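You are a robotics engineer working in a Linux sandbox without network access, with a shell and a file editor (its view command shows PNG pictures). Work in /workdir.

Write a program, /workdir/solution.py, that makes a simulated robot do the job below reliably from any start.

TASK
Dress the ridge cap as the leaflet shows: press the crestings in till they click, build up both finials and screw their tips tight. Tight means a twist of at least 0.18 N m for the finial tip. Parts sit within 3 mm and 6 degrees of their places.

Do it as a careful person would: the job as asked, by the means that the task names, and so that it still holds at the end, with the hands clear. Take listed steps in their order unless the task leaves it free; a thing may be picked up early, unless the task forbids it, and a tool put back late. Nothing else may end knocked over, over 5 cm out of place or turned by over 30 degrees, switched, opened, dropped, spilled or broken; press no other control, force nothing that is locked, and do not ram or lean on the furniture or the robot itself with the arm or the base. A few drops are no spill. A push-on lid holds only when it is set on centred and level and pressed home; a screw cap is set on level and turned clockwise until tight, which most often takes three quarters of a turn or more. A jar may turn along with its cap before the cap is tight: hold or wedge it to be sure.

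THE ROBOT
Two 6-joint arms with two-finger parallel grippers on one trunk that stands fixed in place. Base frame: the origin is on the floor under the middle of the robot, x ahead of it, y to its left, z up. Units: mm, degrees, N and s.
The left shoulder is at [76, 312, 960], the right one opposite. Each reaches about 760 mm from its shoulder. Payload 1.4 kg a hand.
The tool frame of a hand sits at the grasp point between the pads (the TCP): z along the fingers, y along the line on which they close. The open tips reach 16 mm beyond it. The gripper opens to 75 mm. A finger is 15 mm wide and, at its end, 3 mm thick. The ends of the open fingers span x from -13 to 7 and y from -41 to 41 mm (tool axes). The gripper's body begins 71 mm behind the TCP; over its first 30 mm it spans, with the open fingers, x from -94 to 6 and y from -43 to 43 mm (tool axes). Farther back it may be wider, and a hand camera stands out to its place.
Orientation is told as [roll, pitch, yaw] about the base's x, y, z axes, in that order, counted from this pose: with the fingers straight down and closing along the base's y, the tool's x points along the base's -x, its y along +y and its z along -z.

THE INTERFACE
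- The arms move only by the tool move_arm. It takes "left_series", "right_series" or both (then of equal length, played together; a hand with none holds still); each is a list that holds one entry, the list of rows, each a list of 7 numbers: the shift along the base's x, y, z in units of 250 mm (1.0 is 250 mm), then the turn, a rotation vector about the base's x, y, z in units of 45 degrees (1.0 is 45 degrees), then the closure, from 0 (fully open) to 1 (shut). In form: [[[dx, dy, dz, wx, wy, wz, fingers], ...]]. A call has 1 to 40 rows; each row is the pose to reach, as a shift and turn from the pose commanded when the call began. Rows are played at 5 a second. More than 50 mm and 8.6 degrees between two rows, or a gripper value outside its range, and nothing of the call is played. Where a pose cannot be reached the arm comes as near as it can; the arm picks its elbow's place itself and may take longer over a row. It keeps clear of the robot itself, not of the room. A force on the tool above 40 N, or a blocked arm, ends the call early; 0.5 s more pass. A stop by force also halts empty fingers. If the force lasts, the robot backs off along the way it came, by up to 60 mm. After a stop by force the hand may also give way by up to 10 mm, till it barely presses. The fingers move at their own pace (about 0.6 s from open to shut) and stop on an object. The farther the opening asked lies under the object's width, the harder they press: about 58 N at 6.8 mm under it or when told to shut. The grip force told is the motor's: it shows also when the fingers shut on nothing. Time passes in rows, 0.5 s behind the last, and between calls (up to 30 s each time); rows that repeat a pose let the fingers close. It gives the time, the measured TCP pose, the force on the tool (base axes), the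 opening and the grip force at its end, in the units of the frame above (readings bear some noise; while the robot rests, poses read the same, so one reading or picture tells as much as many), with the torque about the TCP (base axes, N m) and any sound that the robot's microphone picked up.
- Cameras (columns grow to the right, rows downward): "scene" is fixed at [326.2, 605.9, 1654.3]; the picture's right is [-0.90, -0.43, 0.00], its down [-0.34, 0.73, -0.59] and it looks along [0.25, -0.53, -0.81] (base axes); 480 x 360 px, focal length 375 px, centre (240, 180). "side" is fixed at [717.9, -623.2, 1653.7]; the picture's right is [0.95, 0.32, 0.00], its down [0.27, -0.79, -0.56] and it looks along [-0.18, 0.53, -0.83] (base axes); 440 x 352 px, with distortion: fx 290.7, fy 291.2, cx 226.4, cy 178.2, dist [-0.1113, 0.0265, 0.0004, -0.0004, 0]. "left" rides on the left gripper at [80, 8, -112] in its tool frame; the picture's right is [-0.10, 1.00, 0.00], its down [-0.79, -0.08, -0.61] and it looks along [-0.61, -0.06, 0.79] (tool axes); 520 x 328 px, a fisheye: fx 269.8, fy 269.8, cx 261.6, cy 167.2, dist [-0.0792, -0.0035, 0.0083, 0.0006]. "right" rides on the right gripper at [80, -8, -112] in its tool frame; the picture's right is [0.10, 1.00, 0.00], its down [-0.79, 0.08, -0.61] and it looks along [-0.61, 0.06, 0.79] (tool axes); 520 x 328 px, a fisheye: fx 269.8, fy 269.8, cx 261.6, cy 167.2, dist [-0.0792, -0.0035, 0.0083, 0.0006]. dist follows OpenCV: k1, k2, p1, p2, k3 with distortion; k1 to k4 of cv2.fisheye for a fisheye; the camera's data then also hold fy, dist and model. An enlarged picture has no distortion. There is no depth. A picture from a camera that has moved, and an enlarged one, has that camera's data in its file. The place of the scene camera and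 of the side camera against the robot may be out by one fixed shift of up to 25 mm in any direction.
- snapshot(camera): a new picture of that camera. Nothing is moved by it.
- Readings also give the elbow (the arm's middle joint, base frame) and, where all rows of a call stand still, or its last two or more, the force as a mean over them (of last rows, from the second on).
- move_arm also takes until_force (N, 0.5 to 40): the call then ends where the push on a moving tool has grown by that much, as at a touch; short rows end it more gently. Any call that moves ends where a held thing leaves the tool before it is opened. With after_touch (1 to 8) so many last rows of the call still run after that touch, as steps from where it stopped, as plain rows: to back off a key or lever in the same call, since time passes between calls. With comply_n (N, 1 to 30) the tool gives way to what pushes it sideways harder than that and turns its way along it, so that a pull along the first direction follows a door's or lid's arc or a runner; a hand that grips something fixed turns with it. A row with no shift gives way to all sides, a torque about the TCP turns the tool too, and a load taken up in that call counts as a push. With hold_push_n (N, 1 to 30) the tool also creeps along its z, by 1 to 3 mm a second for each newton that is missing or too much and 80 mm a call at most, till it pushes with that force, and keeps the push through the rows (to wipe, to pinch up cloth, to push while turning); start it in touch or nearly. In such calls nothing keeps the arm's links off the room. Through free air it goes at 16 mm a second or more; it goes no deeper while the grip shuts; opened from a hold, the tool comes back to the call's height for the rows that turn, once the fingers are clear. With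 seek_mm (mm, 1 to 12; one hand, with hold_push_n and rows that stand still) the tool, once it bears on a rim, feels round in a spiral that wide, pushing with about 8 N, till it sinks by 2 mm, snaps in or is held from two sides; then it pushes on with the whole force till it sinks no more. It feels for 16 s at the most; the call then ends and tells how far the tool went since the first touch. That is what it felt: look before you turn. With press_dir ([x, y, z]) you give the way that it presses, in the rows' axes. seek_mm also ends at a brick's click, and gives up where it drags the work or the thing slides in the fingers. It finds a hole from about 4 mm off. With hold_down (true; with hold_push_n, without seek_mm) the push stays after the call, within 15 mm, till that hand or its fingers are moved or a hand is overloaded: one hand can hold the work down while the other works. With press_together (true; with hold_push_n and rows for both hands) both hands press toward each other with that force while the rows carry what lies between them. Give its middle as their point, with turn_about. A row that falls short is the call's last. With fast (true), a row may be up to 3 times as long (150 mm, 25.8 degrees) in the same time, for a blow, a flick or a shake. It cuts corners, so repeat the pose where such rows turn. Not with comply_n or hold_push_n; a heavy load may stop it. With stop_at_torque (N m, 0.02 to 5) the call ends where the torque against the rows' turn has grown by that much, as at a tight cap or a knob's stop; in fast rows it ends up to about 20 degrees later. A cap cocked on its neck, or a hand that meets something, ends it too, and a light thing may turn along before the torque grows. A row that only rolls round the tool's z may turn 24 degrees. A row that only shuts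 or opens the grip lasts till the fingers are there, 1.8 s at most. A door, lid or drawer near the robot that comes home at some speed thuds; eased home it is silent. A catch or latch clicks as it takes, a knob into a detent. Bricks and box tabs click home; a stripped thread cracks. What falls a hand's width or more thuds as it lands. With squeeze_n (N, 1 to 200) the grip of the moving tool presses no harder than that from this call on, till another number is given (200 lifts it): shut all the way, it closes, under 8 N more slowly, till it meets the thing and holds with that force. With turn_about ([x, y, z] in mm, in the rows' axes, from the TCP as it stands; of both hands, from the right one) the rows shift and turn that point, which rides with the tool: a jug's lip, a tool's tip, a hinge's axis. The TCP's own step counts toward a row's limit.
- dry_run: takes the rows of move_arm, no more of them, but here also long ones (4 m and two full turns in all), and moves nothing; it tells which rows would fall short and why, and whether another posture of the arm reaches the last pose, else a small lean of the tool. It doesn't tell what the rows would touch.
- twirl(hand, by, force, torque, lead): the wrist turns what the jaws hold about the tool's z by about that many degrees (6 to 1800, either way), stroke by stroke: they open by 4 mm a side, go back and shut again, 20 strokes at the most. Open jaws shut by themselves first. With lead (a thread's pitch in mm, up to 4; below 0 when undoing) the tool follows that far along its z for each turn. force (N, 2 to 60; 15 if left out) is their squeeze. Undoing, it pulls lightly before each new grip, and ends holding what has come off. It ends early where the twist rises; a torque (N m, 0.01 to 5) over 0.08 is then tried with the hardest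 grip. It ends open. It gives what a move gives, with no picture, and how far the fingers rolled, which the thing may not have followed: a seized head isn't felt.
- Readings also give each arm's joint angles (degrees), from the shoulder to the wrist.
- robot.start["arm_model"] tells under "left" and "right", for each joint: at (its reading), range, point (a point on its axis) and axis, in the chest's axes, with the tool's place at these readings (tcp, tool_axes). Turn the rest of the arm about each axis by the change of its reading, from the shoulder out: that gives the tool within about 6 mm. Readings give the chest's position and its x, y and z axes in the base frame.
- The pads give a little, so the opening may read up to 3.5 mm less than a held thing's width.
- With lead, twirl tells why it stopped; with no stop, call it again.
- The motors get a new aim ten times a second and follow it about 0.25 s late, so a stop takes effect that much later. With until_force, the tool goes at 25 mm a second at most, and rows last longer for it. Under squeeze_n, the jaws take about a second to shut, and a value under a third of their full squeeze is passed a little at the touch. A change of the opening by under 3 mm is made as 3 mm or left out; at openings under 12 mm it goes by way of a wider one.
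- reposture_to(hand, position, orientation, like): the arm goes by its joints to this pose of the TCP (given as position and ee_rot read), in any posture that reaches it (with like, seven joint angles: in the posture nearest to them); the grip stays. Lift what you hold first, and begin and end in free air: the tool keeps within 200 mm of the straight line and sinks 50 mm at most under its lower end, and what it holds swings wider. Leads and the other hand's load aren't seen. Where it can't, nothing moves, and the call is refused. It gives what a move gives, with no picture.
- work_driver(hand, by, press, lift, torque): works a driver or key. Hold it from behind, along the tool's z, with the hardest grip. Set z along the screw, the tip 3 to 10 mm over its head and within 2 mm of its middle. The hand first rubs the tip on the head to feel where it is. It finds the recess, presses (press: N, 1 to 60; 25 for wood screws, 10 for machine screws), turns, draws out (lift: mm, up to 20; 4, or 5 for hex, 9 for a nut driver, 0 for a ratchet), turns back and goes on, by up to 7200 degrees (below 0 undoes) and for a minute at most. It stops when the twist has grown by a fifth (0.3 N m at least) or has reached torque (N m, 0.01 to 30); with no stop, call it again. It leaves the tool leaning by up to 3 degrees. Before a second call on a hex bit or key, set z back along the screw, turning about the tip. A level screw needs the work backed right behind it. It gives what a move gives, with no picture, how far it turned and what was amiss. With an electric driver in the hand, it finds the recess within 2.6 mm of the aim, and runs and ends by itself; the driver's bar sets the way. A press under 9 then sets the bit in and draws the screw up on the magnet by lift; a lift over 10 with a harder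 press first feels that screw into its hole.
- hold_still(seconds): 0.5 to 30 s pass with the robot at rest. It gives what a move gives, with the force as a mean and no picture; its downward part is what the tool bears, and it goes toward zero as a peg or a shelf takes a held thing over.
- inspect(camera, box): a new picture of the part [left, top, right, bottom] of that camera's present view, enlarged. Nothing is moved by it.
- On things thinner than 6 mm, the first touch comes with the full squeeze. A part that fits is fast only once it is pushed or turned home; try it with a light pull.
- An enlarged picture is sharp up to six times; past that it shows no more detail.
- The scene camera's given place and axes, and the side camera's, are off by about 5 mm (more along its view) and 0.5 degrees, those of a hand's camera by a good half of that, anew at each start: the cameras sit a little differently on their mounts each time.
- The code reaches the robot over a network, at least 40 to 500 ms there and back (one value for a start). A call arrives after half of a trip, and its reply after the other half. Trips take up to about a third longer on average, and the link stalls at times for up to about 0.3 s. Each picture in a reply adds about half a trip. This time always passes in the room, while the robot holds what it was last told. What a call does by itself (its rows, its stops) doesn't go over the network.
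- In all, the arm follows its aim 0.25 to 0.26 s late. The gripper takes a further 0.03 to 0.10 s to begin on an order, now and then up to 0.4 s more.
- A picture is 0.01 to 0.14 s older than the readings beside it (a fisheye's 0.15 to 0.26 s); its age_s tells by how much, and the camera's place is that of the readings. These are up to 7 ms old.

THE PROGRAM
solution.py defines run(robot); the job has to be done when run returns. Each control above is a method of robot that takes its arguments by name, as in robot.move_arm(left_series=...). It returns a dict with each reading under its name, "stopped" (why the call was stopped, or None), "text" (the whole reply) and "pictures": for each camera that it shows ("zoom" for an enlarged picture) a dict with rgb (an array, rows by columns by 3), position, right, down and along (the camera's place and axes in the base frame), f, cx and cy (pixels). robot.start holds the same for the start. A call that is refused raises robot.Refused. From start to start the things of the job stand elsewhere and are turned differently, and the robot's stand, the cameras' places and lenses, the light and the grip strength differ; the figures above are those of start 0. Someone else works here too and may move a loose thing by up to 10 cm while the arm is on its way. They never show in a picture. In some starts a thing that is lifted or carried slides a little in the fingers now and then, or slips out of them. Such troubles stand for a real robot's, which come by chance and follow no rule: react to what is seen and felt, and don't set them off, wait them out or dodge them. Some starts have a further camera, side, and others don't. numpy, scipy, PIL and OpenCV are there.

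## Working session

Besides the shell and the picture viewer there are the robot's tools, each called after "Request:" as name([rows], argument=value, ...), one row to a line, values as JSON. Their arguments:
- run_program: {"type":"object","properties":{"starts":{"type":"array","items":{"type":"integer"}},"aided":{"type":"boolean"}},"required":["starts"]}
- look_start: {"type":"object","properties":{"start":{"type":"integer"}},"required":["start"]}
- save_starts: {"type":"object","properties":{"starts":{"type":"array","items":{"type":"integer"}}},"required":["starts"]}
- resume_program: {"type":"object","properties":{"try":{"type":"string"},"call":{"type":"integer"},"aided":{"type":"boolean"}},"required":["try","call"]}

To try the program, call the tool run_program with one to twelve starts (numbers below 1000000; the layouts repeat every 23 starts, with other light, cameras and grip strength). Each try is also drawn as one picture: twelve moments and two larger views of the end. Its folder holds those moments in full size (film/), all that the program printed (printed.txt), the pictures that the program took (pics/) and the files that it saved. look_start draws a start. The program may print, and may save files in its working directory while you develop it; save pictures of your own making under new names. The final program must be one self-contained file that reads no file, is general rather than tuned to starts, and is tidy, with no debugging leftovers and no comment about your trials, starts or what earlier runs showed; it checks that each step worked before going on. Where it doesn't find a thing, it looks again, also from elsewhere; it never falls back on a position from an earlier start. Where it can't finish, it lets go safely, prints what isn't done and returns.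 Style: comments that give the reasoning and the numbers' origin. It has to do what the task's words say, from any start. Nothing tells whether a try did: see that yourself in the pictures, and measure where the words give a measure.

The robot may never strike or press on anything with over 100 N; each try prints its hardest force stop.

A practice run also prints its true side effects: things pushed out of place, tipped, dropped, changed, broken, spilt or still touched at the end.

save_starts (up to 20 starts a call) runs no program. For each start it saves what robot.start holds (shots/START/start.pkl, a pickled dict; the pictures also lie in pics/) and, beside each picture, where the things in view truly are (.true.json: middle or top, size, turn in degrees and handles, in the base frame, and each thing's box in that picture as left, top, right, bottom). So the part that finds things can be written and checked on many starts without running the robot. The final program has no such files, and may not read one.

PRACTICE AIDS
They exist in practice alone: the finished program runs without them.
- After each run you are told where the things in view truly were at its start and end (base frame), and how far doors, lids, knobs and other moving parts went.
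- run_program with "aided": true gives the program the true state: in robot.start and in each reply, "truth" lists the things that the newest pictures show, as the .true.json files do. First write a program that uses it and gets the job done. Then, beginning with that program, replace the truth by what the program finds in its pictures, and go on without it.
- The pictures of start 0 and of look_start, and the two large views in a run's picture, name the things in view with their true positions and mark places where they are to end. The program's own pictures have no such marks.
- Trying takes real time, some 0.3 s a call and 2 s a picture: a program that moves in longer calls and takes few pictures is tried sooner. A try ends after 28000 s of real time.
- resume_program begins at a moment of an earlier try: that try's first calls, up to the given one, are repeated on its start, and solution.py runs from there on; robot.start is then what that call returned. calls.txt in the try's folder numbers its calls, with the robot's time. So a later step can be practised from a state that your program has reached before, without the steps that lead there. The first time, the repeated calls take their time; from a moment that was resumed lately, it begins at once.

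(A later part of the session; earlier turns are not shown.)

```bash
cd /workdir && wc -l src/*.py && cat src/80_skills.py
```

```text
    19 src/00_head.py
   174 src/10_geometry.py
   118 src/20_shapes.py
   137 src/30_pictures.py
    82 src/40_belief.py
   276 src/50_arm.py
   220 src/60_eyes.py
    80 src/65_room.py
   312 src/70_survey.py
   213 src/75_plans.py
   495 src/80_skills.py
    14 src/90_job.py
  2140 total

# ---------------------------------------------------------------- handling a part

STROKES = 45         # about twice as many as the thread's 5.6 turns take
ATTEMPTS = 6         # at each place


class Fitter(Bench):
    """Takes the parts and fits them."""

    # ------------------------------------------------------------ taking and setting down

    def sight(self, plan, proof):
        """Makes sure, by that share of its outline, that the part is where the plan has it."""
        part, planned = plan.part, plan.part.at()
        if self.look(plan.arm, part.spot()).proof[part] < proof:
            self.forget(part)
            raise Trouble(f"the {part.kind} isn't where it was")
        change = inverse(planned) @ part.at()
        if np.linalg.norm(change[:3, 3]) > 15 or np.linalg.norm(turn_of(change)) > 15:
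            raise Trouble(f"the {part.kind} has moved")

    def take(self, plan, proof, grip=None):
        """Grips a part and lifts it."""
        arm, part, grip = plan.arm, plan.part, GRIPS[grip or plan.part.kind]

        def stance(rise=0):
            return raised(upright(part.at()) @ plan.take, rise)

        # The fingertips stay 15 mm over the part till it has been seen to be still there.
        top = apply(part.at(), part.shape.corners)[:, 2].max()
        self.travel(arm, stance(top - apply(stance(), PAD)[2] + 24), grip.width + grip.spare)
        part.doubt(2, 0.5, 0.3, 2)
        self.sight(plan, proof)
        arm.go(stance(6), step=8)
        for rise in (5, 0, 0, 0):
            self.sight(plan, proof)
            if arm.settle(stance(rise), PAD, (1.5, 1.5, 1.0, 1.5, 1.5, 1.5)) < 1.7 and rise == 0:
                break
        else:
            raise Trouble(f"the hand doesn't come to rest at the {part.kind}")
        if part.kind in CRESTINGS:
            self.emptied.append(inverse(self.ridge.at()) @ stance() @ inverse(plan.put))
        arm.grip(0)
        # The jaws centre the part and square it up. A round or two-faced one counts as turned the
        # way in which it will be set down.
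        off = inverse(arm.tool()) @ stance()
        off = nudge(np.r_[off[:3, 3], turn_of(off)] * (1, 0, 1, 0, 1, 0))
        part.put(off @ inverse(plan.put), 0.3, 0.3, 0.5, 0.5, holder=arm)
        part.may_slide(1.2, 1)
        arm.held, arm.gripped, arm.taken_at, arm.sounds = part, grip.width, arm.tool(), ""
        self.check_grip(arm)
        arm.go(raised(arm.tool(), 45), step=8, free=False, push=0.5 * UP)
        self.check_grip(arm)
        self.look(arm, part.spot(15))

    def let_go(self, arm):
        part, grip = arm.held, GRIPS[arm.held.kind]
        arm.rest()
        arm.grip(max(grip.width, arm.gripped) + (LETTING_GO if part.kind in CRESTINGS else grip.spare))
        arm.held = None

    def back_off(self, arm):
        """Draws the open hand back from a part, or straight up if something stands behind it."""
        T = arm.tool()
        path = [pose(-35 * T[:3, 2]) @ T, pose(-60 * T[:3, 2] + 10 * UP) @ T]
        if min(gaps(arm, B, arm.width, self.cloud())[1] for B in path) < 10:
            path = [raised(T, 45)]
        arm.go(*path, step=8)

    def spots(self, arm, part, goal):
        visited = [thing.at()[:3, 3] for thing in self.loose()] + 2 * [goal[:3, 3]]
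        return sorted(free_spots(arm, part.kind, goal, visited, self.cloud(part)), key=lambda spot: spot[0])

    def set_down(self, arm, tool=None):
        """Lets the finial's part that is in the hand go on the table: with the hand at the given
        pose, or on a free spot that is handy for this arm's rod, or else where it came from."""
        part, spot = arm.held, None
        if tool is None:
            goal = min((self.ridge.at() @ place_of(part.kind, end) for end in (1, -1)),
                       key=lambda T: np.linalg.norm(T[:3, 3] - arm.points[0]))
            spot = cheapest(settings(arm, part, self.spots(arm, part, goal), goal, self.cloud(part)))
            tool = arm.taken_at

        def stance(rise):
            return raised(spot[1] @ inverse(part.at()) if spot else tool, rise)

        self.travel(arm, stance(LEEWAY))
        self.look(arm, part.spot(15))
        self.check_grip(arm)
        arm.go(stance(0), step=4, free=False, push=-UP)
        x, y, _ = apply(part.in_room(), HEIGHT[part.kind] / 2 * UP)
        yaw = heading(part.in_room()[:3, 0])
        self.let_go(arm)
        part.put(standing(x, y, TABLE, yaw), 3, 0.5, 0.2, 3)
        self.back_off(arm)
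        self.look(arm, part.spot())
        # How a globe or a fallen part has come to rest remains to be seen.
        if part.kind == "globe":
            part.stands = False
        elif not part.stands:
            self.forget(part)

    def put_back(self, arm):
        """Returns the cresting that is in the hand to its rack."""
        part, slot = arm.held, self.emptied[-1]
        self.enter(arm, slot)
        arm.go(self.over(arm, slot, 0), step=4, free=False, push=-UP)
        self.let_go(arm)
        part.put(self.ridge.at() @ slot, 1, 1, 1, 1)
        self.back_off(arm)

    # ------------------------------------------------------------ making room

    def loose(self, *kinds):
        return [thing for thing in self.things if thing.loose and thing.kind in (kinds or FINIAL)]

    def nearest_first(self, T):
        return sorted(self.arms, key=lambda arm: np.linalg.norm(T[:3, 3] - arm.points[0]))

    def choose(self, parts, goal):
        """The best way to fill a place, by the nearest arm and with the first part if that is easy."""
        best = None
        for part, arm in product(parts, self.nearest_first(goal)):
            best = cheapest([*plans(arm, part, goal, self.cloud(part)), *filter(None, [best])])
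            if best and best.cost < 1.5:
                break
        return best

    def most_in_the_way(self, plan, goal=None):
        tools = [plan.part.at() @ plan.take] + ([] if goal is None else [goal @ plan.put])
        return max((other for other in self.loose() if other is not plan.part), default=plan.part,
                   key=lambda other: sum(stance_cost(plan.arm, T, OPEN, 0, apply(other.at(), CLOUDS[other.kind]))
                                         for T in tools))

    def rake(self, take, hook, proof):
        """Draws a hood nearer that stands beyond the fingertips' reach."""
        arm, tip, hood = take.arm, take.part, hook.part

        def stance(drawn, rise):
            tool = hood.at() @ between(hook.take, hook.put, drawn)
            return raised(tool @ inverse(take.put), rise) @ inverse(tip.at())

        self.take(take, proof, "knob")
        # From the level hand only the neck is in view, so the hood is first seen from a steeper one.
        start = stance(0, 45)
        self.travel(arm, drawn_in(arm, pose(start[:3, 3], hand_axes(42, heading(start[:3, 2])))))
        self.sight(hook, proof)
        self.travel(arm, stance(0, 30))
        for _ in range(2):
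            self.look(arm, hood.spot())
            arm.settle(stance(0, 20), apply(tip.at(), (0, 0, 20)), (2, 2, 3, 3, 3, 3))
        for drawn, rise in ((0, -2), (1, 0), (0.8, 5), (0.8, 35)):
            arm.go(stance(drawn, rise), step=4, free=False)
        hood.put(pose((stance(0.8, 0) - stance(0, 0))[:3, 3]) @ hood.at(), 15, 0.5, 0.2, 10)
        self.look(arm, hood.spot())

    def pick_up(self, part, proof, depth=3):
        """Takes up the part, or a tip with which it has raked it nearer, or else a neighbour that
        is in the way of that. Returns the arm, if any of this can be done."""
        arm, bare = self.nearest_first(part.at())[0], self.cloud(*self.loose())
        plan, tips = easiest_hold(arm, part, bare), self.loose("tip")
        if part.kind == "hood" and tips and not (plan and plan.cost < AWKWARD):
            tip = min(tips, key=lambda tip: np.linalg.norm(tip.at()[:3, 3] - arm.points[0]))
            if raking := easiest_raking(arm, part, tip, self.cloud(part, tip)):
                self.rake(*raking[1:], proof)
                return arm
            plan = (easiest_raking(arm, part, tip, bare) or [None])[-1]
        elif hold := easiest_hold(arm, part, self.cloud(part)):
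            self.take(hold, proof)
            return arm
        return plan and depth and self.pick_up(self.most_in_the_way(plan), proof, depth - 1)

    def make_way(self, part, goal, proof, itself):
        """Moves a neighbour that keeps the hand from a part or its goal, or else the part itself:
        nearer, or turned the better way."""
        bare = self.cloud(part, *self.loose())
        plan = not itself and cheapest(plans(self.nearest_first(goal)[0], part, goal, bare))
        if plan and plan.cost < AWKWARD:
            part = self.most_in_the_way(plan, goal)
        arm = part.kind in FINIAL and self.pick_up(part, proof)
        if arm:
            self.set_down(arm)
        return bool(arm)

    def find_bore(self, arm, globe):
        """The direction of a globe's bore. If no lookout shows its mouth, that is the one which is
        hidden best from all of them."""
        bores = unit(np.random.default_rng(0).normal(size=(3000, 3)))
        scores = np.zeros(len(bores))
        for lookout in LOOKOUTS:
            self.travel(arm, beside(arm, *lookout), OPEN)
            look = self.look(arm, globe.spot())
            if look.seen[globe] > 60 and look.quality[globe] > LIKELY:
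                scores += look.mouth_scores(globe, bores)
            if scores.max() > 0.12:
                break
        return bores[scores.argmax()]

    def stand_up(self, part, proof):
        """Turns a fallen part, or a globe that may have rolled, toward the upright.

        A globe drops onto a flat by itself once its bore is within 24 degrees of the vertical.
        """
        arm, axis = self.nearest_first(part.at())[0], part.at()[:3, 2]
        if part.kind == "globe":
            axis = self.find_bore(arm, part)
            part.stands = abs(axis[2]) > np.cos(np.radians(20))
        if not part.stands:
            grip = "foot" if part.kind == "pedestal" else part.kind
            # It may roll on as it is let go, so it is kept well away from the table's edge.
            spots = [spot for spot in self.spots(arm, part, pose(arm.points[0]))
                     if on_work_area(spot[1][:3, 3], 90)]
            turning = cheapest(turnings(arm, part, grip, axis, spots[:5], self.cloud()))
            if not turning:
                raise Trouble(f"the {part.kind} has rolled out of reach")
            self.take(turning[1], proof, grip)
            self.set_down(arm, turning[2])

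    def stock(self, kind, goal, proof):
        """The loose parts of a kind, once they have been looked for and all stand upright."""
        for _ in range(8):
            self.search(kind, self.nearest_first(goal))
            fallen = [part for part in self.loose(kind) if not part.stands]
            if not fallen:
                return self.loose(kind)
            self.stand_up(fallen[0], proof)
        raise Trouble(f"the {kind} won't stand up")

    def fetch(self, kind, end, proof):
        """Gets a part into a hand that can fit it, and returns that arm."""
        for moves in range(5):
            goal = self.ridge.at() @ place_of(kind, end)
            parts = sorted(self.stock(kind, goal, proof),
                           key=lambda part: -end * (inverse(self.ridge.at()) @ part.at())[0, 3])
            if not parts:
                raise Trouble(f"no {kind} is to be seen")
            # A cresting that has slipped into its slot has to be taken again, to be pressed home.
            parts = [part for part in parts if np.linalg.norm((part.at() - goal)[:3, 3]) < 10] or parts
            plan = self.choose(parts, goal)
            if plan and plan.cost < AWKWARD or moves == 4:
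                break
            if not self.make_way(parts[0], goal, proof, itself=kind == "hood" and moves % 2 == 0):
                break
        if not plan:
            raise Trouble(f"the {kind} can't be reached")
        self.take(plan, proof)
        return plan.arm

    # ------------------------------------------------------------ fitting

    def over(self, arm, place, height):
        """The hand's pose with its part at that height over a place on the ridge."""
        return raised(self.ridge.at() @ place, height) @ inverse(arm.held.at())

    def off_place(self, thing, place):
        """How far a part is from a place on the ridge: along it, across it and upward."""
        return (inverse(self.ridge.at()) @ thing.in_room() - place)[:3, 3]

    def height(self, arm, place):
        self.check_grip(arm)
        return self.off_place(arm.held, place)[2]

    def line_up(self, arm, place, height, tolerance, half=35):
        """Looks and corrects till a picture shows the part's lower end over its place."""
        part = arm.held
        lower_end = (0, 0, part.shape.corners[:, 2].min())
        for _ in range(8):
            self.check_grip(arm)
            self.look(arm, (apply(part.in_room(), lower_end), half))
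            goal, point = self.over(arm, place, height), apply(part.at(), lower_end)
            if np.abs(arm.off_by(goal, point, tolerance)[0]).max() < 1:
                return
            arm.settle(goal, point, 0.8 * np.array(tolerance), tries=4)

    def enter(self, arm, place):
        """Brings the tenon into its slot, or the bore onto its rod."""
        part, entry = arm.held, entry_of(arm.held.kind)
        self.travel(arm, self.over(arm, place, entry + LEEWAY))
        self.check_grip(arm)
        self.look(arm, part.spot(20))
        for _ in range(5):
            arm.go(self.over(arm, place, entry + 7), step=5)
            self.line_up(arm, place, entry + 6, (1.1, 1.1, 3.5, 1.5, 1.5, 1.5))
            arm.go(self.over(arm, place, entry - 10), step=3, free=False)
            # The arm is so soft that the least rubbing stops it, so it may need a light push.
            for force in (1.5, 3) if part.kind in CRESTINGS else (1, 2):
                if self.height(arm, place) > entry - 7:
                    arm.follow([arm.joints_for(self.over(arm, place, entry - 10))[0]], free=False, push=-force * UP)
            if self.height(arm, place) < entry - 6:
                return
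        raise Trouble(f"the {part.kind} won't go in")

    def press(self, arm, place):
        """Presses a cresting straight down, harder each time, till it clicks.

        The aims that make a straight push lie 10 mm ahead of the hand for each newton, so it takes
        long rows to build it up. A push along a plain line would go sideways and tip the ridge.
        Some of the push is kept at the end, or the arm would spring up and draw the tenon out.
        """
        def clicked():
            return "snap" in arm.sounds or "click" in arm.sounds

        for force in (22, 27, 32, 37, 42):
            if not clicked():
                arm.follow(arm.line([self.over(arm, place, 2)], 3), free=False, push=-3 * UP)
                self.check_grip(arm)
            if not clicked():
                aims = [arm.q + arm.yield_under(-f * UP, arm.q) for f in (6, 6, force, force, force, 8, 5, 3)]
                arm.send(aims, [1] * len(aims), fast=True)
        if not clicked():
            raise Trouble(f"the {arm.held.kind} doesn't click")

    def lower(self, arm, place):
        """Slides a round part down its rod till it rests."""
        arm.go(self.over(arm, place, 0), step=8, free=False)
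        if self.height(arm, place) > 2:
            arm.follow([arm.joints_for(self.over(arm, place, 0))[0]], free=False, push=-1.5 * UP)
        if self.height(arm, place) > 12:
            raise Trouble(f"the {arm.held.kind} sticks on its rod")

    def lower_hood(self, arm, place):
        """Slides a hood down its rod and past the ridge's end.

        Its flat end has 1 mm to spare there, so it is set square, drawn outward against the rod and
        tilted away; where it still catches, it is turned to and fro. It goes in short stages: held
        up in a long one, the arm would tip the ridge.
        """
        top, neck = RIDGE_TOP - PLATE_TOP, pose(GRIPS["hood"].height * UP)
        arm.go(self.over(arm, place, top + 9), step=8, free=False)
        self.line_up(arm, place, top + 9, (2.5, 2.5, 5, 1, 1, 0.7), 70)
        push = 1.5 * (self.ridge.at() @ place)[:3, 0] - UP
        for tilt, twist in ((1.5, 0), (3, 0), (3, 3), (3, -3), (0, 0)):
            before = np.inf
            while 2.5 < (height := self.height(arm, place)) < before - 2:
                swing = neck @ pose(R=turn(np.multiply((0, -tilt, twist), min(height / top, 1)))) @ inverse(neck)
                arm.go(self.over(arm, place @ swing, max(height - 13, -3)), step=5, free=False, push=push)
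                before = height
        if self.height(arm, place) > 6:
            raise Trouble("the hood sticks on its rod")

    def screw(self, arm, tip, place):
        """Turns a tip down its thread, stroke by stroke, till it is tight."""
        width = GRIPS["tip"].width + GRIPS["tip"].spare
        stroke = longest_stroke(arm, upright(tip.at()), self.cloud(tip))
        if len(stroke) < 3:
            raise Trouble("the hand has no room to turn the tip")

        def poses(hands):
            return [upright(tip.at()) @ hand for hand in hands]

        def nearest():
            return int(np.argmin([np.linalg.norm(turn_of(T @ inverse(arm.tool()))) for T in poses(stroke)]))

        def measure():
            self.belief.loosen(tip.slot, [0, 0, 1, 0, 0, 0])
            self.look(arm, (apply(tip.at(), (0, 0, 5)), 30))
            return self.off_place(tip, place)[2]

        for count in range(STROKES):
            arm.go(*poses(stroke[nearest()::-1]), step=50)
            if count % 3 == 0:
                measure()
            arm.settle(poses(stroke)[0], PAD, (2, 2, 1.5, 2, 2, 3), tries=3)
            arm.grip(0)
            if not arm.holding():
                arm.grip(width)
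                self.forget(tip)
                raise Trouble("the tip isn't on its rod")
            tight = (not arm.go(*poses(stroke[1:]), step=50, free=False, stop_at_torque=0.2)
                     and self.tighten(arm, poses(stroke[nearest():])))
            tip.guess = raised(tip.guess, -PITCH * 8 * nearest() / 360)
            if tight:
                arm.rest()
            arm.grip(width)
            if tight and measure() < 1.5:
                return
        raise Trouble("the tip doesn't get tight")

    def tighten(self, arm, arc):
        """Goes on along the arc in small steps, and tells whether the tip got tight.

        The joints' friction adds up to 0.11 N m to the reading, so 0.32 leaves more than the 0.18 asked.
        """
        firm = 0
        for A, B in zip(arc, arc[1:]):
            for share in (0.5, 1):
                arm.go(between(A, B, share), step=50, free=False)
                firm += arm.twist > 0.32
                if firm == 3 or arm.twist > 0.48:
                    return True
        return False

    def fitted(self, kind, end):
        return next((thing for thing in self.things
                     if thing.kind == kind and thing.fitted_to and thing.guess[0, 3] * end > 0), None)

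    def seat(self, part, place):
        """Takes a part for sitting in its place. A tip first rests on the end of its rod."""
        tip = part.kind == "tip"
        part.put(raised(place, THREAD * tip), 0.4, 2 if tip else 0.5, 0.3, 0.5, fitted_to=self.ridge)

    def confirm(self, arm, part):
        """Makes sure that a part shows in its place. White on white its outline may be faint; then
        it is viewed from the lookouts too, and must at least not turn up on the table."""
        part.credit = self.look(arm, part.spot(20)).proof[part]
        for lookout in LOOKOUTS:
            if part.fitted_to and part.credit < LIKELY:
                self.travel(arm, beside(arm, *lookout), OPEN)
                look = self.look(arm, part.spot(20))
                part.credit = max(part.credit, look.proof[part])
                self.discover(look)
        if part.fitted_to and part.credit < FAINT:
            self.forget(part)
        if not part.fitted_to:
            raise Trouble("a part isn't in its place")
        part.credit = 1.0

    def fit(self, kind, end, proof):
        place = place_of(kind, end)
        arm, part = self.nearest_first(self.ridge.at() @ place)[0], self.fitted(kind, end)
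        if not part:
            arm = next((arm for arm in self.arms if arm.held), None) or self.fetch(kind, end, proof)
            part = arm.held
            self.enter(arm, place)
            if kind in CRESTINGS:
                self.press(arm, place)
            elif kind == "hood":
                self.lower_hood(arm, place)
            else:
                self.lower(arm, place)
            self.let_go(arm)
            self.seat(part, place)
        if kind == "tip":
            self.screw(arm, part, place)
        self.back_off(arm)
        self.confirm(arm, part)
        self.park(arm)

    # ------------------------------------------------------------ when things go wrong

    def recover(self, arm, kind, end, attempt):
        """Brings a hand up clear. A part that has left it has to be found anew, unless it was over
        its place, and one that can't be fitted as it is held is set down."""
        place, part = place_of(kind, end), arm.held
        # What it has learnt of its friction while it was held up by something is worthless.
        arm.lead, arm.droop = FRICTION_LEAD, np.zeros(6)
        if not part:
            return
        at_place = (np.abs(self.off_place(part, place)) < (10, 10, entry_of(kind) + LEEWAY + 7)).all()
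        if not arm.holding():
            self.let_go(arm)
            if not at_place:
                self.dropped.add(part.kind)
                self.forget(part)
            elif kind in FINIAL:
                self.seat(part, place)
            else:
                part.put(self.ridge.at() @ place, 1, 2, 1, 1)
                self.back_off(arm)
            return
        if at_place:
            arm.go(self.over(arm, place, entry_of(kind) + LEEWAY), step=8, free=False, push=UP)
            part.may_slide(2, 6)
        # A globe may have turned in the fingers without that showing, and so may a part that keeps failing.
        if part.kind in FINIAL and (part.kind != kind or kind == "globe" or attempt == 3 or not part.stands
                                    or strain(arm, self.over(arm, place, 0)) > AWKWARD):
            self.set_down(arm)

    def fill(self, kind, end):
        """Fills one place on the ridge, trying again where a step fails."""
        for attempt in range(ATTEMPTS):
            try:
                for arm in self.arms if attempt else ():
                    self.recover(arm, kind, end, attempt)
                for arm in self.nearest_first(self.ridge.at() @ place_of(kind, end)) if attempt in (2, 4) else ():
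                    self.reorient(arm)
                # A part that is found again where it seemed to be gone is just hard to make out.
                return self.fit(kind, end, proof=FAINT if attempt else LIKELY)
            except self.mishaps as mishap:
                if attempt == ATTEMPTS - 1:
                    raise
                print(f"Trying again: {mishap}.")

    def withdraw(self):
        """Empties the hands as gently as it can, and takes them clear."""
        for arm in self.arms:
            with suppress(*self.mishaps):
                if arm.held:
                    (self.put_back if arm.held.kind in CRESTINGS else self.set_down)(arm)
            with suppress(*self.mishaps):
                if arm.held:
                    self.let_go(arm)
                    self.back_off(arm)
                self.park(arm)
```

```bash
cd /workdir && cat tools/x14.py && cat src/90_job.py && cat build.sh
```

```text
RND = np.random.default_rng(int(time.time()))
def press(self, arm, place):
    out = unit((arm.tool()[:3, 3] - arm.points[0]) * (1, 1, 0)); hist = []
    for force in (17, 21, 25, 29, 33):
        for bias in RND.permutation([0, 0.15, 0.3, 0.42]):
            if 'snap' not in arm.sounds:
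                arm.follow(arm.line([self.over(arm, place, 2)], 3), free=False, push=-3 * UP); self.check_grip(arm)
            if 'snap' in arm.sounds: log('PRESSED', arm.name, arm.held.kind, 'J3 %.0f' % arm.q[2], ' '.join(hist)); return
            p0 = apply(arm.tool(), PAD)
            aims = [arm.q + arm.yield_under(f * (bias * out - UP), arm.q) for f in (6, 6, force, force, force, 8, 5, 3)]
            arm.send(aims, [1] * len(aims), fast=True)
            hist.append('%d/%.2f(%.0f,t%s)' % (force, bias, (apply(arm.tool(), PAD) - p0) @ out, (truth_of(arm.held) or [0, {}])[1].get('tilt')))
    raise Trouble('no click ' + ' '.join(hist))
Fitter.press = press
def _run(robot):
    b = Fitter(robot); b.survey(); go_on(b, CRESTINGS)


def run(robot):
    fitter = Fitter(robot)
    to_do = list(product(CRESTINGS + FINIAL, (1, -1)))
    try:
        fitter.survey()
        while to_do:
            fitter.fill(*to_do[0])
            to_do.pop(0)
        print("The ridge cap is dressed and both tips are tight.")
    except fitter.mishaps as mishap:
        fitter.withdraw()
        print(f"Stopped: {mishap}. Not fitted: {', '.join(kind for kind, _ in to_do)}.")
#!/bin/sh
# usage: build.sh [dev files...]
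cd /workdir
if [ $# -gt 0 ]; then (echo "import os; os.environ['OMP_NUM_THREADS']=os.environ['OPENBLAS_NUM_THREADS']='1'"; cat src/*.py tools/hooks.py "$@") > solution.py; else cat src/*.py > solution.py; fi
python3 -m py_compile solution.py
```

```bash
cd /workdir && cat src/00_head.py src/20_shapes.py src/70_survey.py
```

```text
"""Dresses the ridge cap as its leaflet shows.

The order is the leaflet's: lilies, clovers and rings into the slots from the middle outward, then
on each rod hood, washer, pedestal, globe, collar and tip.

The motors' readings miss the true hand by more than the slots and bores allow. So the hand cameras
do the measuring: the outlines of the ridge, the parts and the fingers are fitted to the edges in
their pictures, and each fit corrects one joint estimate of the arms' errors and the things' poses.
Every grip, entry and seat is checked by a picture, the fingers' opening, a click or the twist.
"""

from collections import namedtuple
from contextlib import suppress
from itertools import combinations, product, takewhile

import cv2
import numpy as np
from scipy.spatial import ConvexHull
from scipy.spatial.transform import Rotation

# ---------------------------------------------------------------- the kit and the hand
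# Lengths in mm, measured from enlarged pictures. A part's origin is the middle of the face that
# it stands on.

TABLE = 740.0        # only a first guess: each arm's height over the table is measured
RACK_TOP = 20.0      # heights over the table ...
RIDGE_TOP = 49.3
PLATE_TOP = 7.0      # ... of the plate that carries the rods
ROD_TOP = 177.6
ROD_X = 177.8        # along the ridge from its middle
SLOT_PITCH = 50.0
THREAD = 7.0         # how far over its seat a tip rests on the end of its rod
PITCH = 1.25         # of that thread
TENON = 14.0         # how far a cresting reaches below its foot

HEIGHT = dict(hood=54, washer=8, pedestal=36, globe=44, collar=12, tip=79, lily=80, clover=62,
              ring=43)
CRESTINGS = ("lily", "clover", "ring")                                 # from the middle outward
FINIAL = ("hood", "washer", "pedestal", "globe", "collar", "tip")      # from the bottom up
# Degrees from upright at which a tall part lies when it has fallen over: on its foot's rim and its top.
LYING = dict(pedestal=111, tip=98.6)
# Degrees from which it drops onto its foot; its centre of mass is over the rim at 63 and at 31.
STEADY = dict(pedestal=55, tip=25)


def on_work_area(points, margin=0):
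    """Whether points lie over the part of the mat that the arms can reach."""
    return (np.abs(points[..., :2] - (675, 0)) < np.array([275, 680]) - margin).all(-1)


def bored(profile, mouth=7.1):
    """A turned part with the countersunk mouth of its bore on top."""
    top = profile[-1][1]
    return lathe(profile + [(mouth, top), (4.5, top - mouth + 4.4), (4.5, top - mouth + 2)])


def hood_pieces():
    """Half a cone with a straight flat end; +x points to the round side."""
    def level(r, z):
        round_side = [(r * np.cos(a), r * np.sin(a), z) for a in np.radians(np.linspace(-90, 90, 17))]
        return round_side + [(-25.1, r, z), (-25.1, -r, z)]
    return [loft([level(54.9, 0), level(54.9, 5.4), level(15.6, 40.7)]),
            bored([(16.8, 39.7), (16.8, 54)], 4.8)]


def cresting_pieces(kind):
    def mirrored(half):
        return plate(half + [(-x, z) for x, z in half[::-1]], 5.7)
    pieces = [block((-24, 24, -7, 7, 0), (-24, 24, -7, 7, 6.5))]
    if kind == "ring":
        return pieces + [hoop(0, 24.2, 11.5, 18.5, 5.0)]
    pieces += [mirrored([(12, 6), (4.7, 14.2)]), mirrored([(4.7, 13), (4.7, 30)])]
    if kind == "clover":
        return pieces + [hoop(x, z, 4.9, 11, 5.7) for x, z in ((12, 33.2), (-12, 33.2), (0, 51.2))]
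    curl = band([(3.5, 33), (9.5, 46.3), (15.5, 49), (21.5, 46), (23.3, 39.2), (20.8, 33.5)],
                [(8, 33), (12.7, 41.5), (15.2, 43), (16.7, 42.5), (17.8, 38.7), (16.3, 35)], 5.0)
    return pieces + [block((-11, 11, -3.7, 3.7, 27.4), (-11, 11, -3.7, 3.7, 32.8)),
                     mirrored([(3.1, 32.3), (9.1, 44.6), (10.9, 54.9), (8.9, 65.8), (3.1, 80)]),
                     curl, moved(curl, standing(0, 0, 0, 180))]


def ridge_pieces():
    """The ridge cap along x, with its base plate, its two rods and the mouths of its slots."""
    half_round = [(178 + 53.8 * np.cos(a), 53.8 * np.sin(a))
                  for a in np.radians(np.linspace(-90, 90, 17))]
    base = half_round + [(-x, -y) for x, y in half_round]
    pieces = [loft([[(x, y, z) for x, y in base] for z in (0, PLATE_TOP)]),
              block(*[(-151.8, 151.8, -w, w, z) for w, z in ((55.1, 7), (55.1, 13.6), (17.9, RIDGE_TOP))])]
    rod = lathe([(3.7, 6), (3.7, 166.7), (3.3, 166.9), (3.3, 174.3), (1.9, ROD_TOP)], 16)
    pieces += [moved(rod, standing(x, 0, 0)) for x in (-ROD_X, ROD_X)]
    for x in (np.arange(6) - 2.5) * SLOT_PITCH:
        pieces.append(block(*[(x - 15.3, x + 15.3, -4.3, 4.3, RIDGE_TOP + z) for z in (-1, 0.01)]))
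    return pieces


PIECES = {kind: cresting_pieces(kind) for kind in CRESTINGS}
PIECES.update(
    hood=hood_pieces(),
    washer=[bored([(16.2, 0), (17.1, 0.9), (17.1, 7.1), (16.2, 8)])],
    pedestal=[bored([(24.1, 0), (24.1, 9), (15.8, 15), (12.1, 19.1), (10.5, 29.1), (13.2, 31.8), (13.7, 36)])],
    globe=[bored([(24.1 * np.cos(a), 22 + 24.1 * np.sin(a))
                  for a in np.linspace(-1, 1, 15) * np.arcsin(22 / 24.1)])],
    collar=[bored([(14.2, 0), (17.1, 2.6), (17.1, 8.7), (14.2, 12)])],
    tip=[lathe([(14.1, 0), (14.1, 14.9), (8.6, 19.9), (11.9, 30.4), (3.6, 70.2), (4.7, 73.2), (4.7, 76.9),
                (3.4, 79)])])
SHAPES = {kind: Shape(pieces, tone=-1 if kind == "washer" else 1) for kind, pieces in PIECES.items()}
SHAPES["ridge"] = Shape(ridge_pieces(), tone=[0, 1, 0, 0] + 6 * [-1])
# The four bars on the table between which the ridge lies.
CLEATS = Shape([moved(block(*[(-length, length, near, near + 15, z) for z in (0, top)]), standing(0, 0, 0, yaw))
                for length, near, top, first in ((90, 55.6, 12, 0), (35, 232.5, 7, 90))
                for yaw in (first, first + 180)])

# In the hand a cresting also shows its tenon, and the fingers' shade can make any part look dark.
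TENON_PIECE = block((-12.5, 12.5, -2.5, 2.5, -TENON), (-15, 15, -3.9, 3.9, -10), (-15, 15, -3.9, 3.9, 1))
LIFTED = {kind: Shape(pieces + [TENON_PIECE] * (kind in CRESTINGS), tone=0) for kind, pieces in PIECES.items()}

# A finger's cross-sections in the tool's frame, from its root to its end:
# z, x of the upper and the lower edge, y of the pad, y of the back at the lower and the upper edge.
FINGER = np.array([(-66, -84.0, 5.2, 2.7, 28.6, 16), (-47, -50.5, 6.8, 2.2, 22.1, 11),
                   (-28, -39.1, 6.9, 1.2, 14.0, 7), (-12, -29.1, 6.6, 0.9, 7.6, 5),
                   (1, -17.4, 6.4, 0.1, 5.4, 3.5), (8, -11.2, 6.6, 0.1, 4.1, 3),
                   (15.5, -4.5, 6.3, 0.1, 2.9, 2)])


def finger_shape(side, margin=0.0):
    rings = np.array([[(upper - margin, pad - margin, z), (lower + margin, pad - margin, z),
                       (lower + margin, back + margin, z), (upper - margin, thin + margin, z)]
                      for z, upper, lower, pad, back, thin in FINGER])
    rings[-1, :, 2] += margin
    return Shape([loft(rings if side > 0 else rings[:, ::-1] * (1, -1, 1))], tone=-1)


PAD = np.array([1.0, 0.0, 9.0])      # the middle of the fingertips' pads, in the tool's frame
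FINGERS = {side: finger_shape(side) for side in (1, -1)}
# As screens the fingers are taken a little larger, so that their edges aren't taken for a part's.
FINGER_SCREENS = {side: finger_shape(side, 0.8) for side in (1, -1)}
PALM = Shape([block((-94, 8, -62, 62, -101), (-94, 8, -62, 62, -62))])

# ---------------------------------------------------------------- finding the things

# Places of the tool (x, y to the arm's side, z, lean, bearing to the arm's side) from which its
# camera overlooks its half of the table. All are well above the rods and the leaflet.
LOOKOUTS = [(470, 150, 1010, 22, 0), (385, 160, 1000, 15, 0), (385, 400, 1000, 15, 0),
            (530, 400, 1000, 27, 0), (500, 300, 1010, 25, -25), (480, 500, 1000, 25, 30)]
PARKED = (330, 480, 1020, 30, 25)
# The shares of its outline on edges by which a thing counts as found, as still there, and as not
# gone. Wrong shapes reach 0.4 among white things, and 0.15 on the bare mat.
SURE, LIKELY, FAINT = 0.55, 0.45, 0.25


def beside(arm, x, y, z, lean, bearing):
    return pose((x, arm.side * y, z), hand_axes(lean, arm.side * bearing))


class Trouble(Exception):
    """A step can't be done as things stand."""


class Bench:
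    """The arms, and the things on the table as far as they have been found."""

    def __init__(self, robot):
        self.belief, self.mishaps = Belief(), (Trouble, robot.Refused, np.linalg.LinAlgError)
        self.arms = [Arm(robot, name, self.belief) for name in ("left", "right")]
        self.arms[0].other, self.arms[1].other = self.arms[::-1]
        self.ridge = Thing(self.belief)
        self.spare = [Thing(self.belief) for _ in range(2 * len(HEIGHT) + 1)]
        self.things, self.emptied, self.dropped = [], [], set()

    def cloud(self, *left_out):
        """Points on all that the hands have to keep clear of."""
        racks = [self.ridge.at() @ T for T in self.emptied]
        racks += [thing.at() for thing in self.things if thing.loose and thing.kind in CRESTINGS]
        return np.vstack([apply(self.ridge.at(), CLOUDS["cleats"])] + [apply(T, CLOUDS["rack"]) for T in racks]
                         + [apply(thing.at(), CLOUDS[thing.kind]) for thing in self.things
                            if not thing.holder and thing not in left_out])

    def travel(self, arm, goal, width=None):
        """Each leg of the route has to be seen done before the next, or the soft arm cuts corners."""
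        for T in route(arm, goal, self.cloud()):
            for attempt in range(7):
                if np.linalg.norm((arm.tool() - T)[:3, 3]) < (15 if attempt else 0 if T is goal else 1):
                    break
                if attempt == 6:
                    raise Trouble(f"the {arm.name} arm is held up")
                arm.go(T, width=width)
                if arm.held:
                    self.check_grip(arm)

    def check_grip(self, arm):
        if not arm.holding():
            raise Trouble(f"the {arm.held.kind} isn't in the hand")

    def look(self, arm, *spots):
        """Fits the arm and the known things to a wide picture, and then to enlarged ones of the
        spots (a point of the room, and how many mm round it)."""
        look = Look(arm, self.things)
        for thing in self.things:
            if thing.holder is arm:
                thing.may_slide(0.7, 1)
            elif not thing.fitted_to:
                thing.doubt(0.25, 0.05, 0.03, 0.1)
        # Nothing is taken for settled, or an early misfit would never be shaken off.
        self.belief.loosen(arm.offset, [0.05, 0.05, 0.05, 0.1, 0.1, 0.1])
        self.belief.loosen(arm.base, 0.3)
        targets = [thing for thing in self.things if thing.holder is None]
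        look.accept([look.wide], targets, look.search(look.wide, targets)[0])
        if arm.held:
            look.accept([look.wide], [arm.held], look.search(look.wide, [arm.held], boldness=2)[0])
            targets.append(arm.held)
        for thing in targets:
            if (thing.loose or thing.holder) and look.seen[thing] > 25 and look.proof[thing] < LIKELY:
                self.seek_nearby(look, thing)
        if spots:
            look.accept([look.enlarge(*spot) for spot in spots], targets, self.belief.mean)
        for thing in targets:
            if thing.kind == "hood" and not thing.fitted_to and look.seen[thing] > 60 and look.quality[thing] < 0.72:
                self.seek_turned(look, look.views[-1], thing)
        return look

    def seek_turned(self, look, view, hood):
        """A hood's cone fits its picture however it is turned, so other turns are tried for its flat end."""
        before, results = self.belief.cov.copy(), []
        self.belief.loosen(hood.slot[5:], 20)
        for angle in range(-60, 61, 6):
            mean = self.belief.mean.copy()
            mean[hood.slot[5]] += angle
            mean = look.refine([view], [hood], mean, (4, 3, 2))[0]
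            results.append((look.quality[hood] + 0.07 * (angle == 0), angle, mean))
        _, angle, mean = max(results)
        if angle:
            look.accept([view], [hood], mean, (3, 2))
        else:
            self.belief.cov = before

    def seek_nearby(self, look, thing):
        """Follows a part that has slid in the fingers or been nudged on the table."""
        before = self.belief.mean.copy(), self.belief.cov.copy(), thing.guess
        if thing.holder:
            thing.may_slide(6, 10)
        else:
            thing.put(thing.at(), 10, 0.5, 0.2, 6)
        mean = look.refine([look.wide], [thing], look.search(look.wide, [thing])[0])[0]
        if look.quality[thing] > max(SURE, look.proof[thing] + 0.2):
            look.accept([look.wide], [thing], mean, (3, 2))
        else:
            self.belief.mean, self.belief.cov, thing.guess = before

    def calibrate(self, arm):
        """Finds from the open fingers how the camera sits on the hand."""
        look = Look(arm, [])
        mean = look.search(look.wide, [1, -1])[0]
        look.accept([look.wide], [1, -1], mean)
        for side in (1, -1):
            look.enlarge(apply(arm.tool(), (0, side * arm.width / 2, -5)), 35)
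        look.accept(look.views, [1, -1], self.belief.mean)
        return min(look.quality.values()) > 0.5

    def find_ridge(self, look):
        """Looks for a white bar of the ridge's size, and returns the belief's mean for the best fit
        of the ridge's outline to it."""
        white, _, free = look.masks()
        cell = 5
        grid = np.stack(np.meshgrid(np.arange(400, 950, cell), np.arange(-500, 500, cell), TABLE + 30), -1)[:, :, 0]
        at = look.wide.pixels(apply(inverse(look.camera()), grid)).astype(np.float32)
        plan = cv2.remap(((white - 0.4) * free).astype(np.float32), at[..., 0], at[..., 1], cv2.INTER_LINEAR)
        around = np.stack(np.meshgrid(*[np.arange(-40, 41) * cell] * 2, 0), -1)[:, :, 0]
        guesses = []
        for yaw in range(0, 180, 6):
            beyond = (np.abs(apply(standing(0, 0, 0, -yaw), around)[..., :2]) - (152, 48)).max(-1)
            inside, outside = beyond < 0, (beyond > 10) & (beyond < 35)
            match = cv2.filter2D(plan, -1, inside / inside.sum() - outside / outside.sum(),
                                 borderType=cv2.BORDER_CONSTANT)
            guesses.append((match.max(), *grid.reshape(-1, 3)[match.argmax(), :2], yaw))
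        ridge, results = self.ridge, []
        ridge.kind = "ridge"
        look.things = [ridge]
        for _, x, y, yaw in sorted(guesses)[-4:]:
            ridge.put(standing(x, y, TABLE, yaw), 20, 0.1, 0.05, 5)
            mean = look.refine([look.wide], [ridge], look.search(look.wide, [ridge], 20000)[0],
                               (10, 8, 6, 4, 3, 2))[0]
            results.append((look.quality[ridge], len(results), ridge.guess, mean))
        _, _, guess, mean = max(results)
        ridge.put(guess, 20, 0.1, 0.05, 5)
        return mean

    def take_bearings(self, arm):
        """Fits an arm that knows little of its errors to the ridge, with both rods enlarged."""
        look, ridge = Look(arm, self.things), self.ridge
        before = self.belief.mean
        if ridge in self.things:
            mean = look.search(look.wide, [thing for thing in self.things if not thing.holder], 20000)[0]
        else:
            mean = self.find_ridge(look)
        self.belief.mean = look.refine([look.wide], [ridge], mean)[0]
        for x in (-ROD_X, ROD_X):
            look.enlarge(apply(ridge.at(), (x, 0, 85)), 110)
        mean = look.shake(look.views, ridge)
        look.refine(look.views, [ridge], mean, (2,))
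        if look.quality[ridge] < SURE:
            self.belief.mean = before
            return False
        look.accept(look.views, [ridge], mean, (3, 2))
        self.things[:] = [ridge] + [thing for thing in self.things if thing is not ridge]
        return True

    def identify(self, look, pixel):
        """Tries every part's shape on an enlarged picture of a spot, and keeps one that fits."""
        view = look.enlarge(look.on_level(pixel, 25), 65)
        thing, trials = self.spare[-1], []
        look.things = self.things + [thing]

        def suppose(kind, yaw, tilt, propped=False):
            thing.kind = kind
            R = turn((0, 0, yaw)) @ turn((0, tilt, 0))
            middle = R @ thing.shape.middle
            foot = RACK_TOP * (kind in CRESTINGS) + 4 * propped - (thing.shape.corners @ R[2]).min()
            x, y, _ = look.on_level(pixel, foot + 0.8 * middle[2]) - middle
            thing.put(pose((x, y, TABLE + foot), R), 9, *((3, 7) if propped else (1, 0.2)), 10)

        # Once something was dropped, a part may lie on its side or be propped on another.
        for kind, tilt in [*product(HEIGHT, [0]), *(LYING.items() if self.dropped else ())]:
            for yaw in range(0, 360 if tilt or kind == "hood" else 180 if kind in CRESTINGS else 1, 30):
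                suppose(kind, yaw, tilt)
                trials.append((look.search(view, [thing], 800, finest=4)[1], (kind, yaw, tilt)))
        guesses = [guess for _, guess in sorted(trials, reverse=True)]
        guesses = guesses[:4] + [(*guess, True) for guess in guesses if guess[0] in self.dropped - {"globe"}][:4]
        results = []
        for guess in guesses:
            suppose(*guess)
            mean = look.refine([view], [thing], look.search(view, [thing], finest=2)[0], (8, 6, 4, 3, 2))[0]
            # Such freedom has to pay for itself.
            results.append((look.quality[thing] * (look.seen[thing] > 40) - 0.1 * any(guess[2:]), guess, mean))
        quality, guess, mean = max(results, key=lambda result: result[0])
        kind, look.things = guess[0], self.things
        # White on white, a part's inner edges may not show. Then it has to beat the other shapes clearly.
        rival = max([0] + [other for other, (other_kind, *_), _ in results if other_kind != kind])
        if quality < np.clip(1.5 * rival, LIKELY, SURE):
            return None
        suppose(*guess)
        thing.stands = kind != "globe" and not guess[2]
        self.things.append(self.spare.pop())
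        look.accept([view], [thing], mean, (3, 2))
        if kind == "hood":
            self.seek_turned(look, view, thing)
        thing.credit = look.proof[thing]
        # One on the same spot was known before. There are two of a kind, so a third is a mistake.
        twins = [other for other in self.things if other.kind == kind]
        for other in twins[:-1]:
            if other.loose and np.linalg.norm((other.at() - thing.at())[:3, 3]) < 25:
                other.credit = 0
        weakest = min((other for other in twins if not other.holder), key=lambda other: other.credit)
        if len(twins) > 2 or weakest.credit == 0:
            self.forget(weakest)
        return thing

    def forget(self, thing):
        self.things.remove(thing)
        thing.holder = thing.fitted_to = None
        self.spare.append(thing)

    def discover(self, look):
        """Drops what the wide picture fails to show, and identifies its white and dark spots that
        nothing explains."""
        for thing in [thing for thing in self.things if thing.loose and look.seen[thing] > 25]:
            thing.credit = look.proof[thing]
            if thing.credit < 0.3:
                self.forget(thing)
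        white, dark, free = look.masks()
        spots = ((white | dark) & free).astype(np.uint8)
        eye = look.camera()[:3, 3]
        # The leaflet is one large patch once its print is bridged.
        count, labels, stats, middles = cv2.connectedComponentsWithStats(
            cv2.morphologyEx(spots, cv2.MORPH_CLOSE, np.ones((3, 3))))
        scale = np.linalg.norm(look.on_level(middles[1:], 25) - eye, axis=1) / look.wide.focal[0]
        area = np.r_[0, stats[1:, cv2.CC_STAT_AREA] * scale ** 2]
        spots &= ((area > 200) & (area < 12000))[labels]
        for _ in range(16):
            depth = cv2.distanceTransform(spots, cv2.DIST_L2, 3)
            if depth.max() < 2.5:
                break
            pixel = np.array(np.unravel_index(depth.argmax(), depth.shape)[::-1], float)
            scale = np.linalg.norm(look.on_level(pixel, 25) - eye) / look.wide.focal[0]
            patch = np.argwhere(spots & (labels == labels.flat[depth.argmax()]))[:, ::-1]
            for _ in range(3):
                near = patch[np.linalg.norm(patch - pixel, axis=1) * scale < 45]
                pixel = near.mean(0)
            if (len(near) * scale ** 2 > 200 and scale < 2.2 and not self.by_leaflet(look.on_level(pixel, 25))
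                    and self.identify(look, pixel)):
                spots &= look.masks()[2]
                near = near[np.linalg.norm(near - pixel, axis=1) * scale < 10]
            spots[near[:, 1], near[:, 0]] = 0

    def by_leaflet(self, point):
        """Whether a point lies behind the ridge, where the leaflet stands and shows parts of its own."""
        ridge = self.ridge.at()
        along, across, _ = apply(inverse(ridge), point)
        return abs(along) < 240 and across * np.sign(ridge[0, 1]) > 60

    def missing(self):
        return [kind for kind in HEIGHT if sum(thing.kind == kind for thing in self.things) < 2]

    def survey(self):
        """Each arm finds how its camera sits, and then where it stands among the things."""
        for arm in self.arms:
            calibrated = oriented = False
            for k, lookout in enumerate(LOOKOUTS):
                if k >= 4 and oriented:
                    break
                arm.go(beside(arm, *lookout), step=40, width=OPEN)
                calibrated = calibrated or self.calibrate(arm)
                oriented = oriented or self.take_bearings(arm)
                if oriented:
                    look = self.look(arm)
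                    # Wrong bearings show from the next lookout.
                    if look.proof[self.ridge] < LIKELY:
                        self.reorient(arm)
                    else:
                        self.discover(look)
            arm.go(beside(arm, *PARKED), step=40)
            if not oriented:
                raise Trouble("the ridge cap isn't to be seen")
        for thing in self.things:
            thing.stands = True

    def reorient(self, arm):
        """Takes an arm's errors and the ridge's place for unknown again, in case a misfit has crept in."""
        self.ridge.doubt(10, 0.1, 0.05, 3)
        self.belief.loosen(arm.offset, OFFSET)
        self.belief.loosen(arm.base, 3)
        for lookout in LOOKOUTS:
            self.travel(arm, beside(arm, *lookout))
            if self.take_bearings(arm):
                break
        self.look(arm)
        self.park(arm)

    def search(self, kind, arms):
        """Goes from lookout to lookout till both parts of a kind are known."""
        for lookouts, arm in product((LOOKOUTS[:4], LOOKOUTS[4:]), arms):
            for lookout in lookouts:
                if kind in self.missing():
                    self.travel(arm, beside(arm, *lookout), OPEN)
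                    self.discover(self.look(arm))
            self.park(arm)

    def park(self, arm):
        if np.linalg.norm((arm.tool() - beside(arm, *PARKED))[:3, 3]) > 40:
            self.travel(arm, beside(arm, *PARKED))
```

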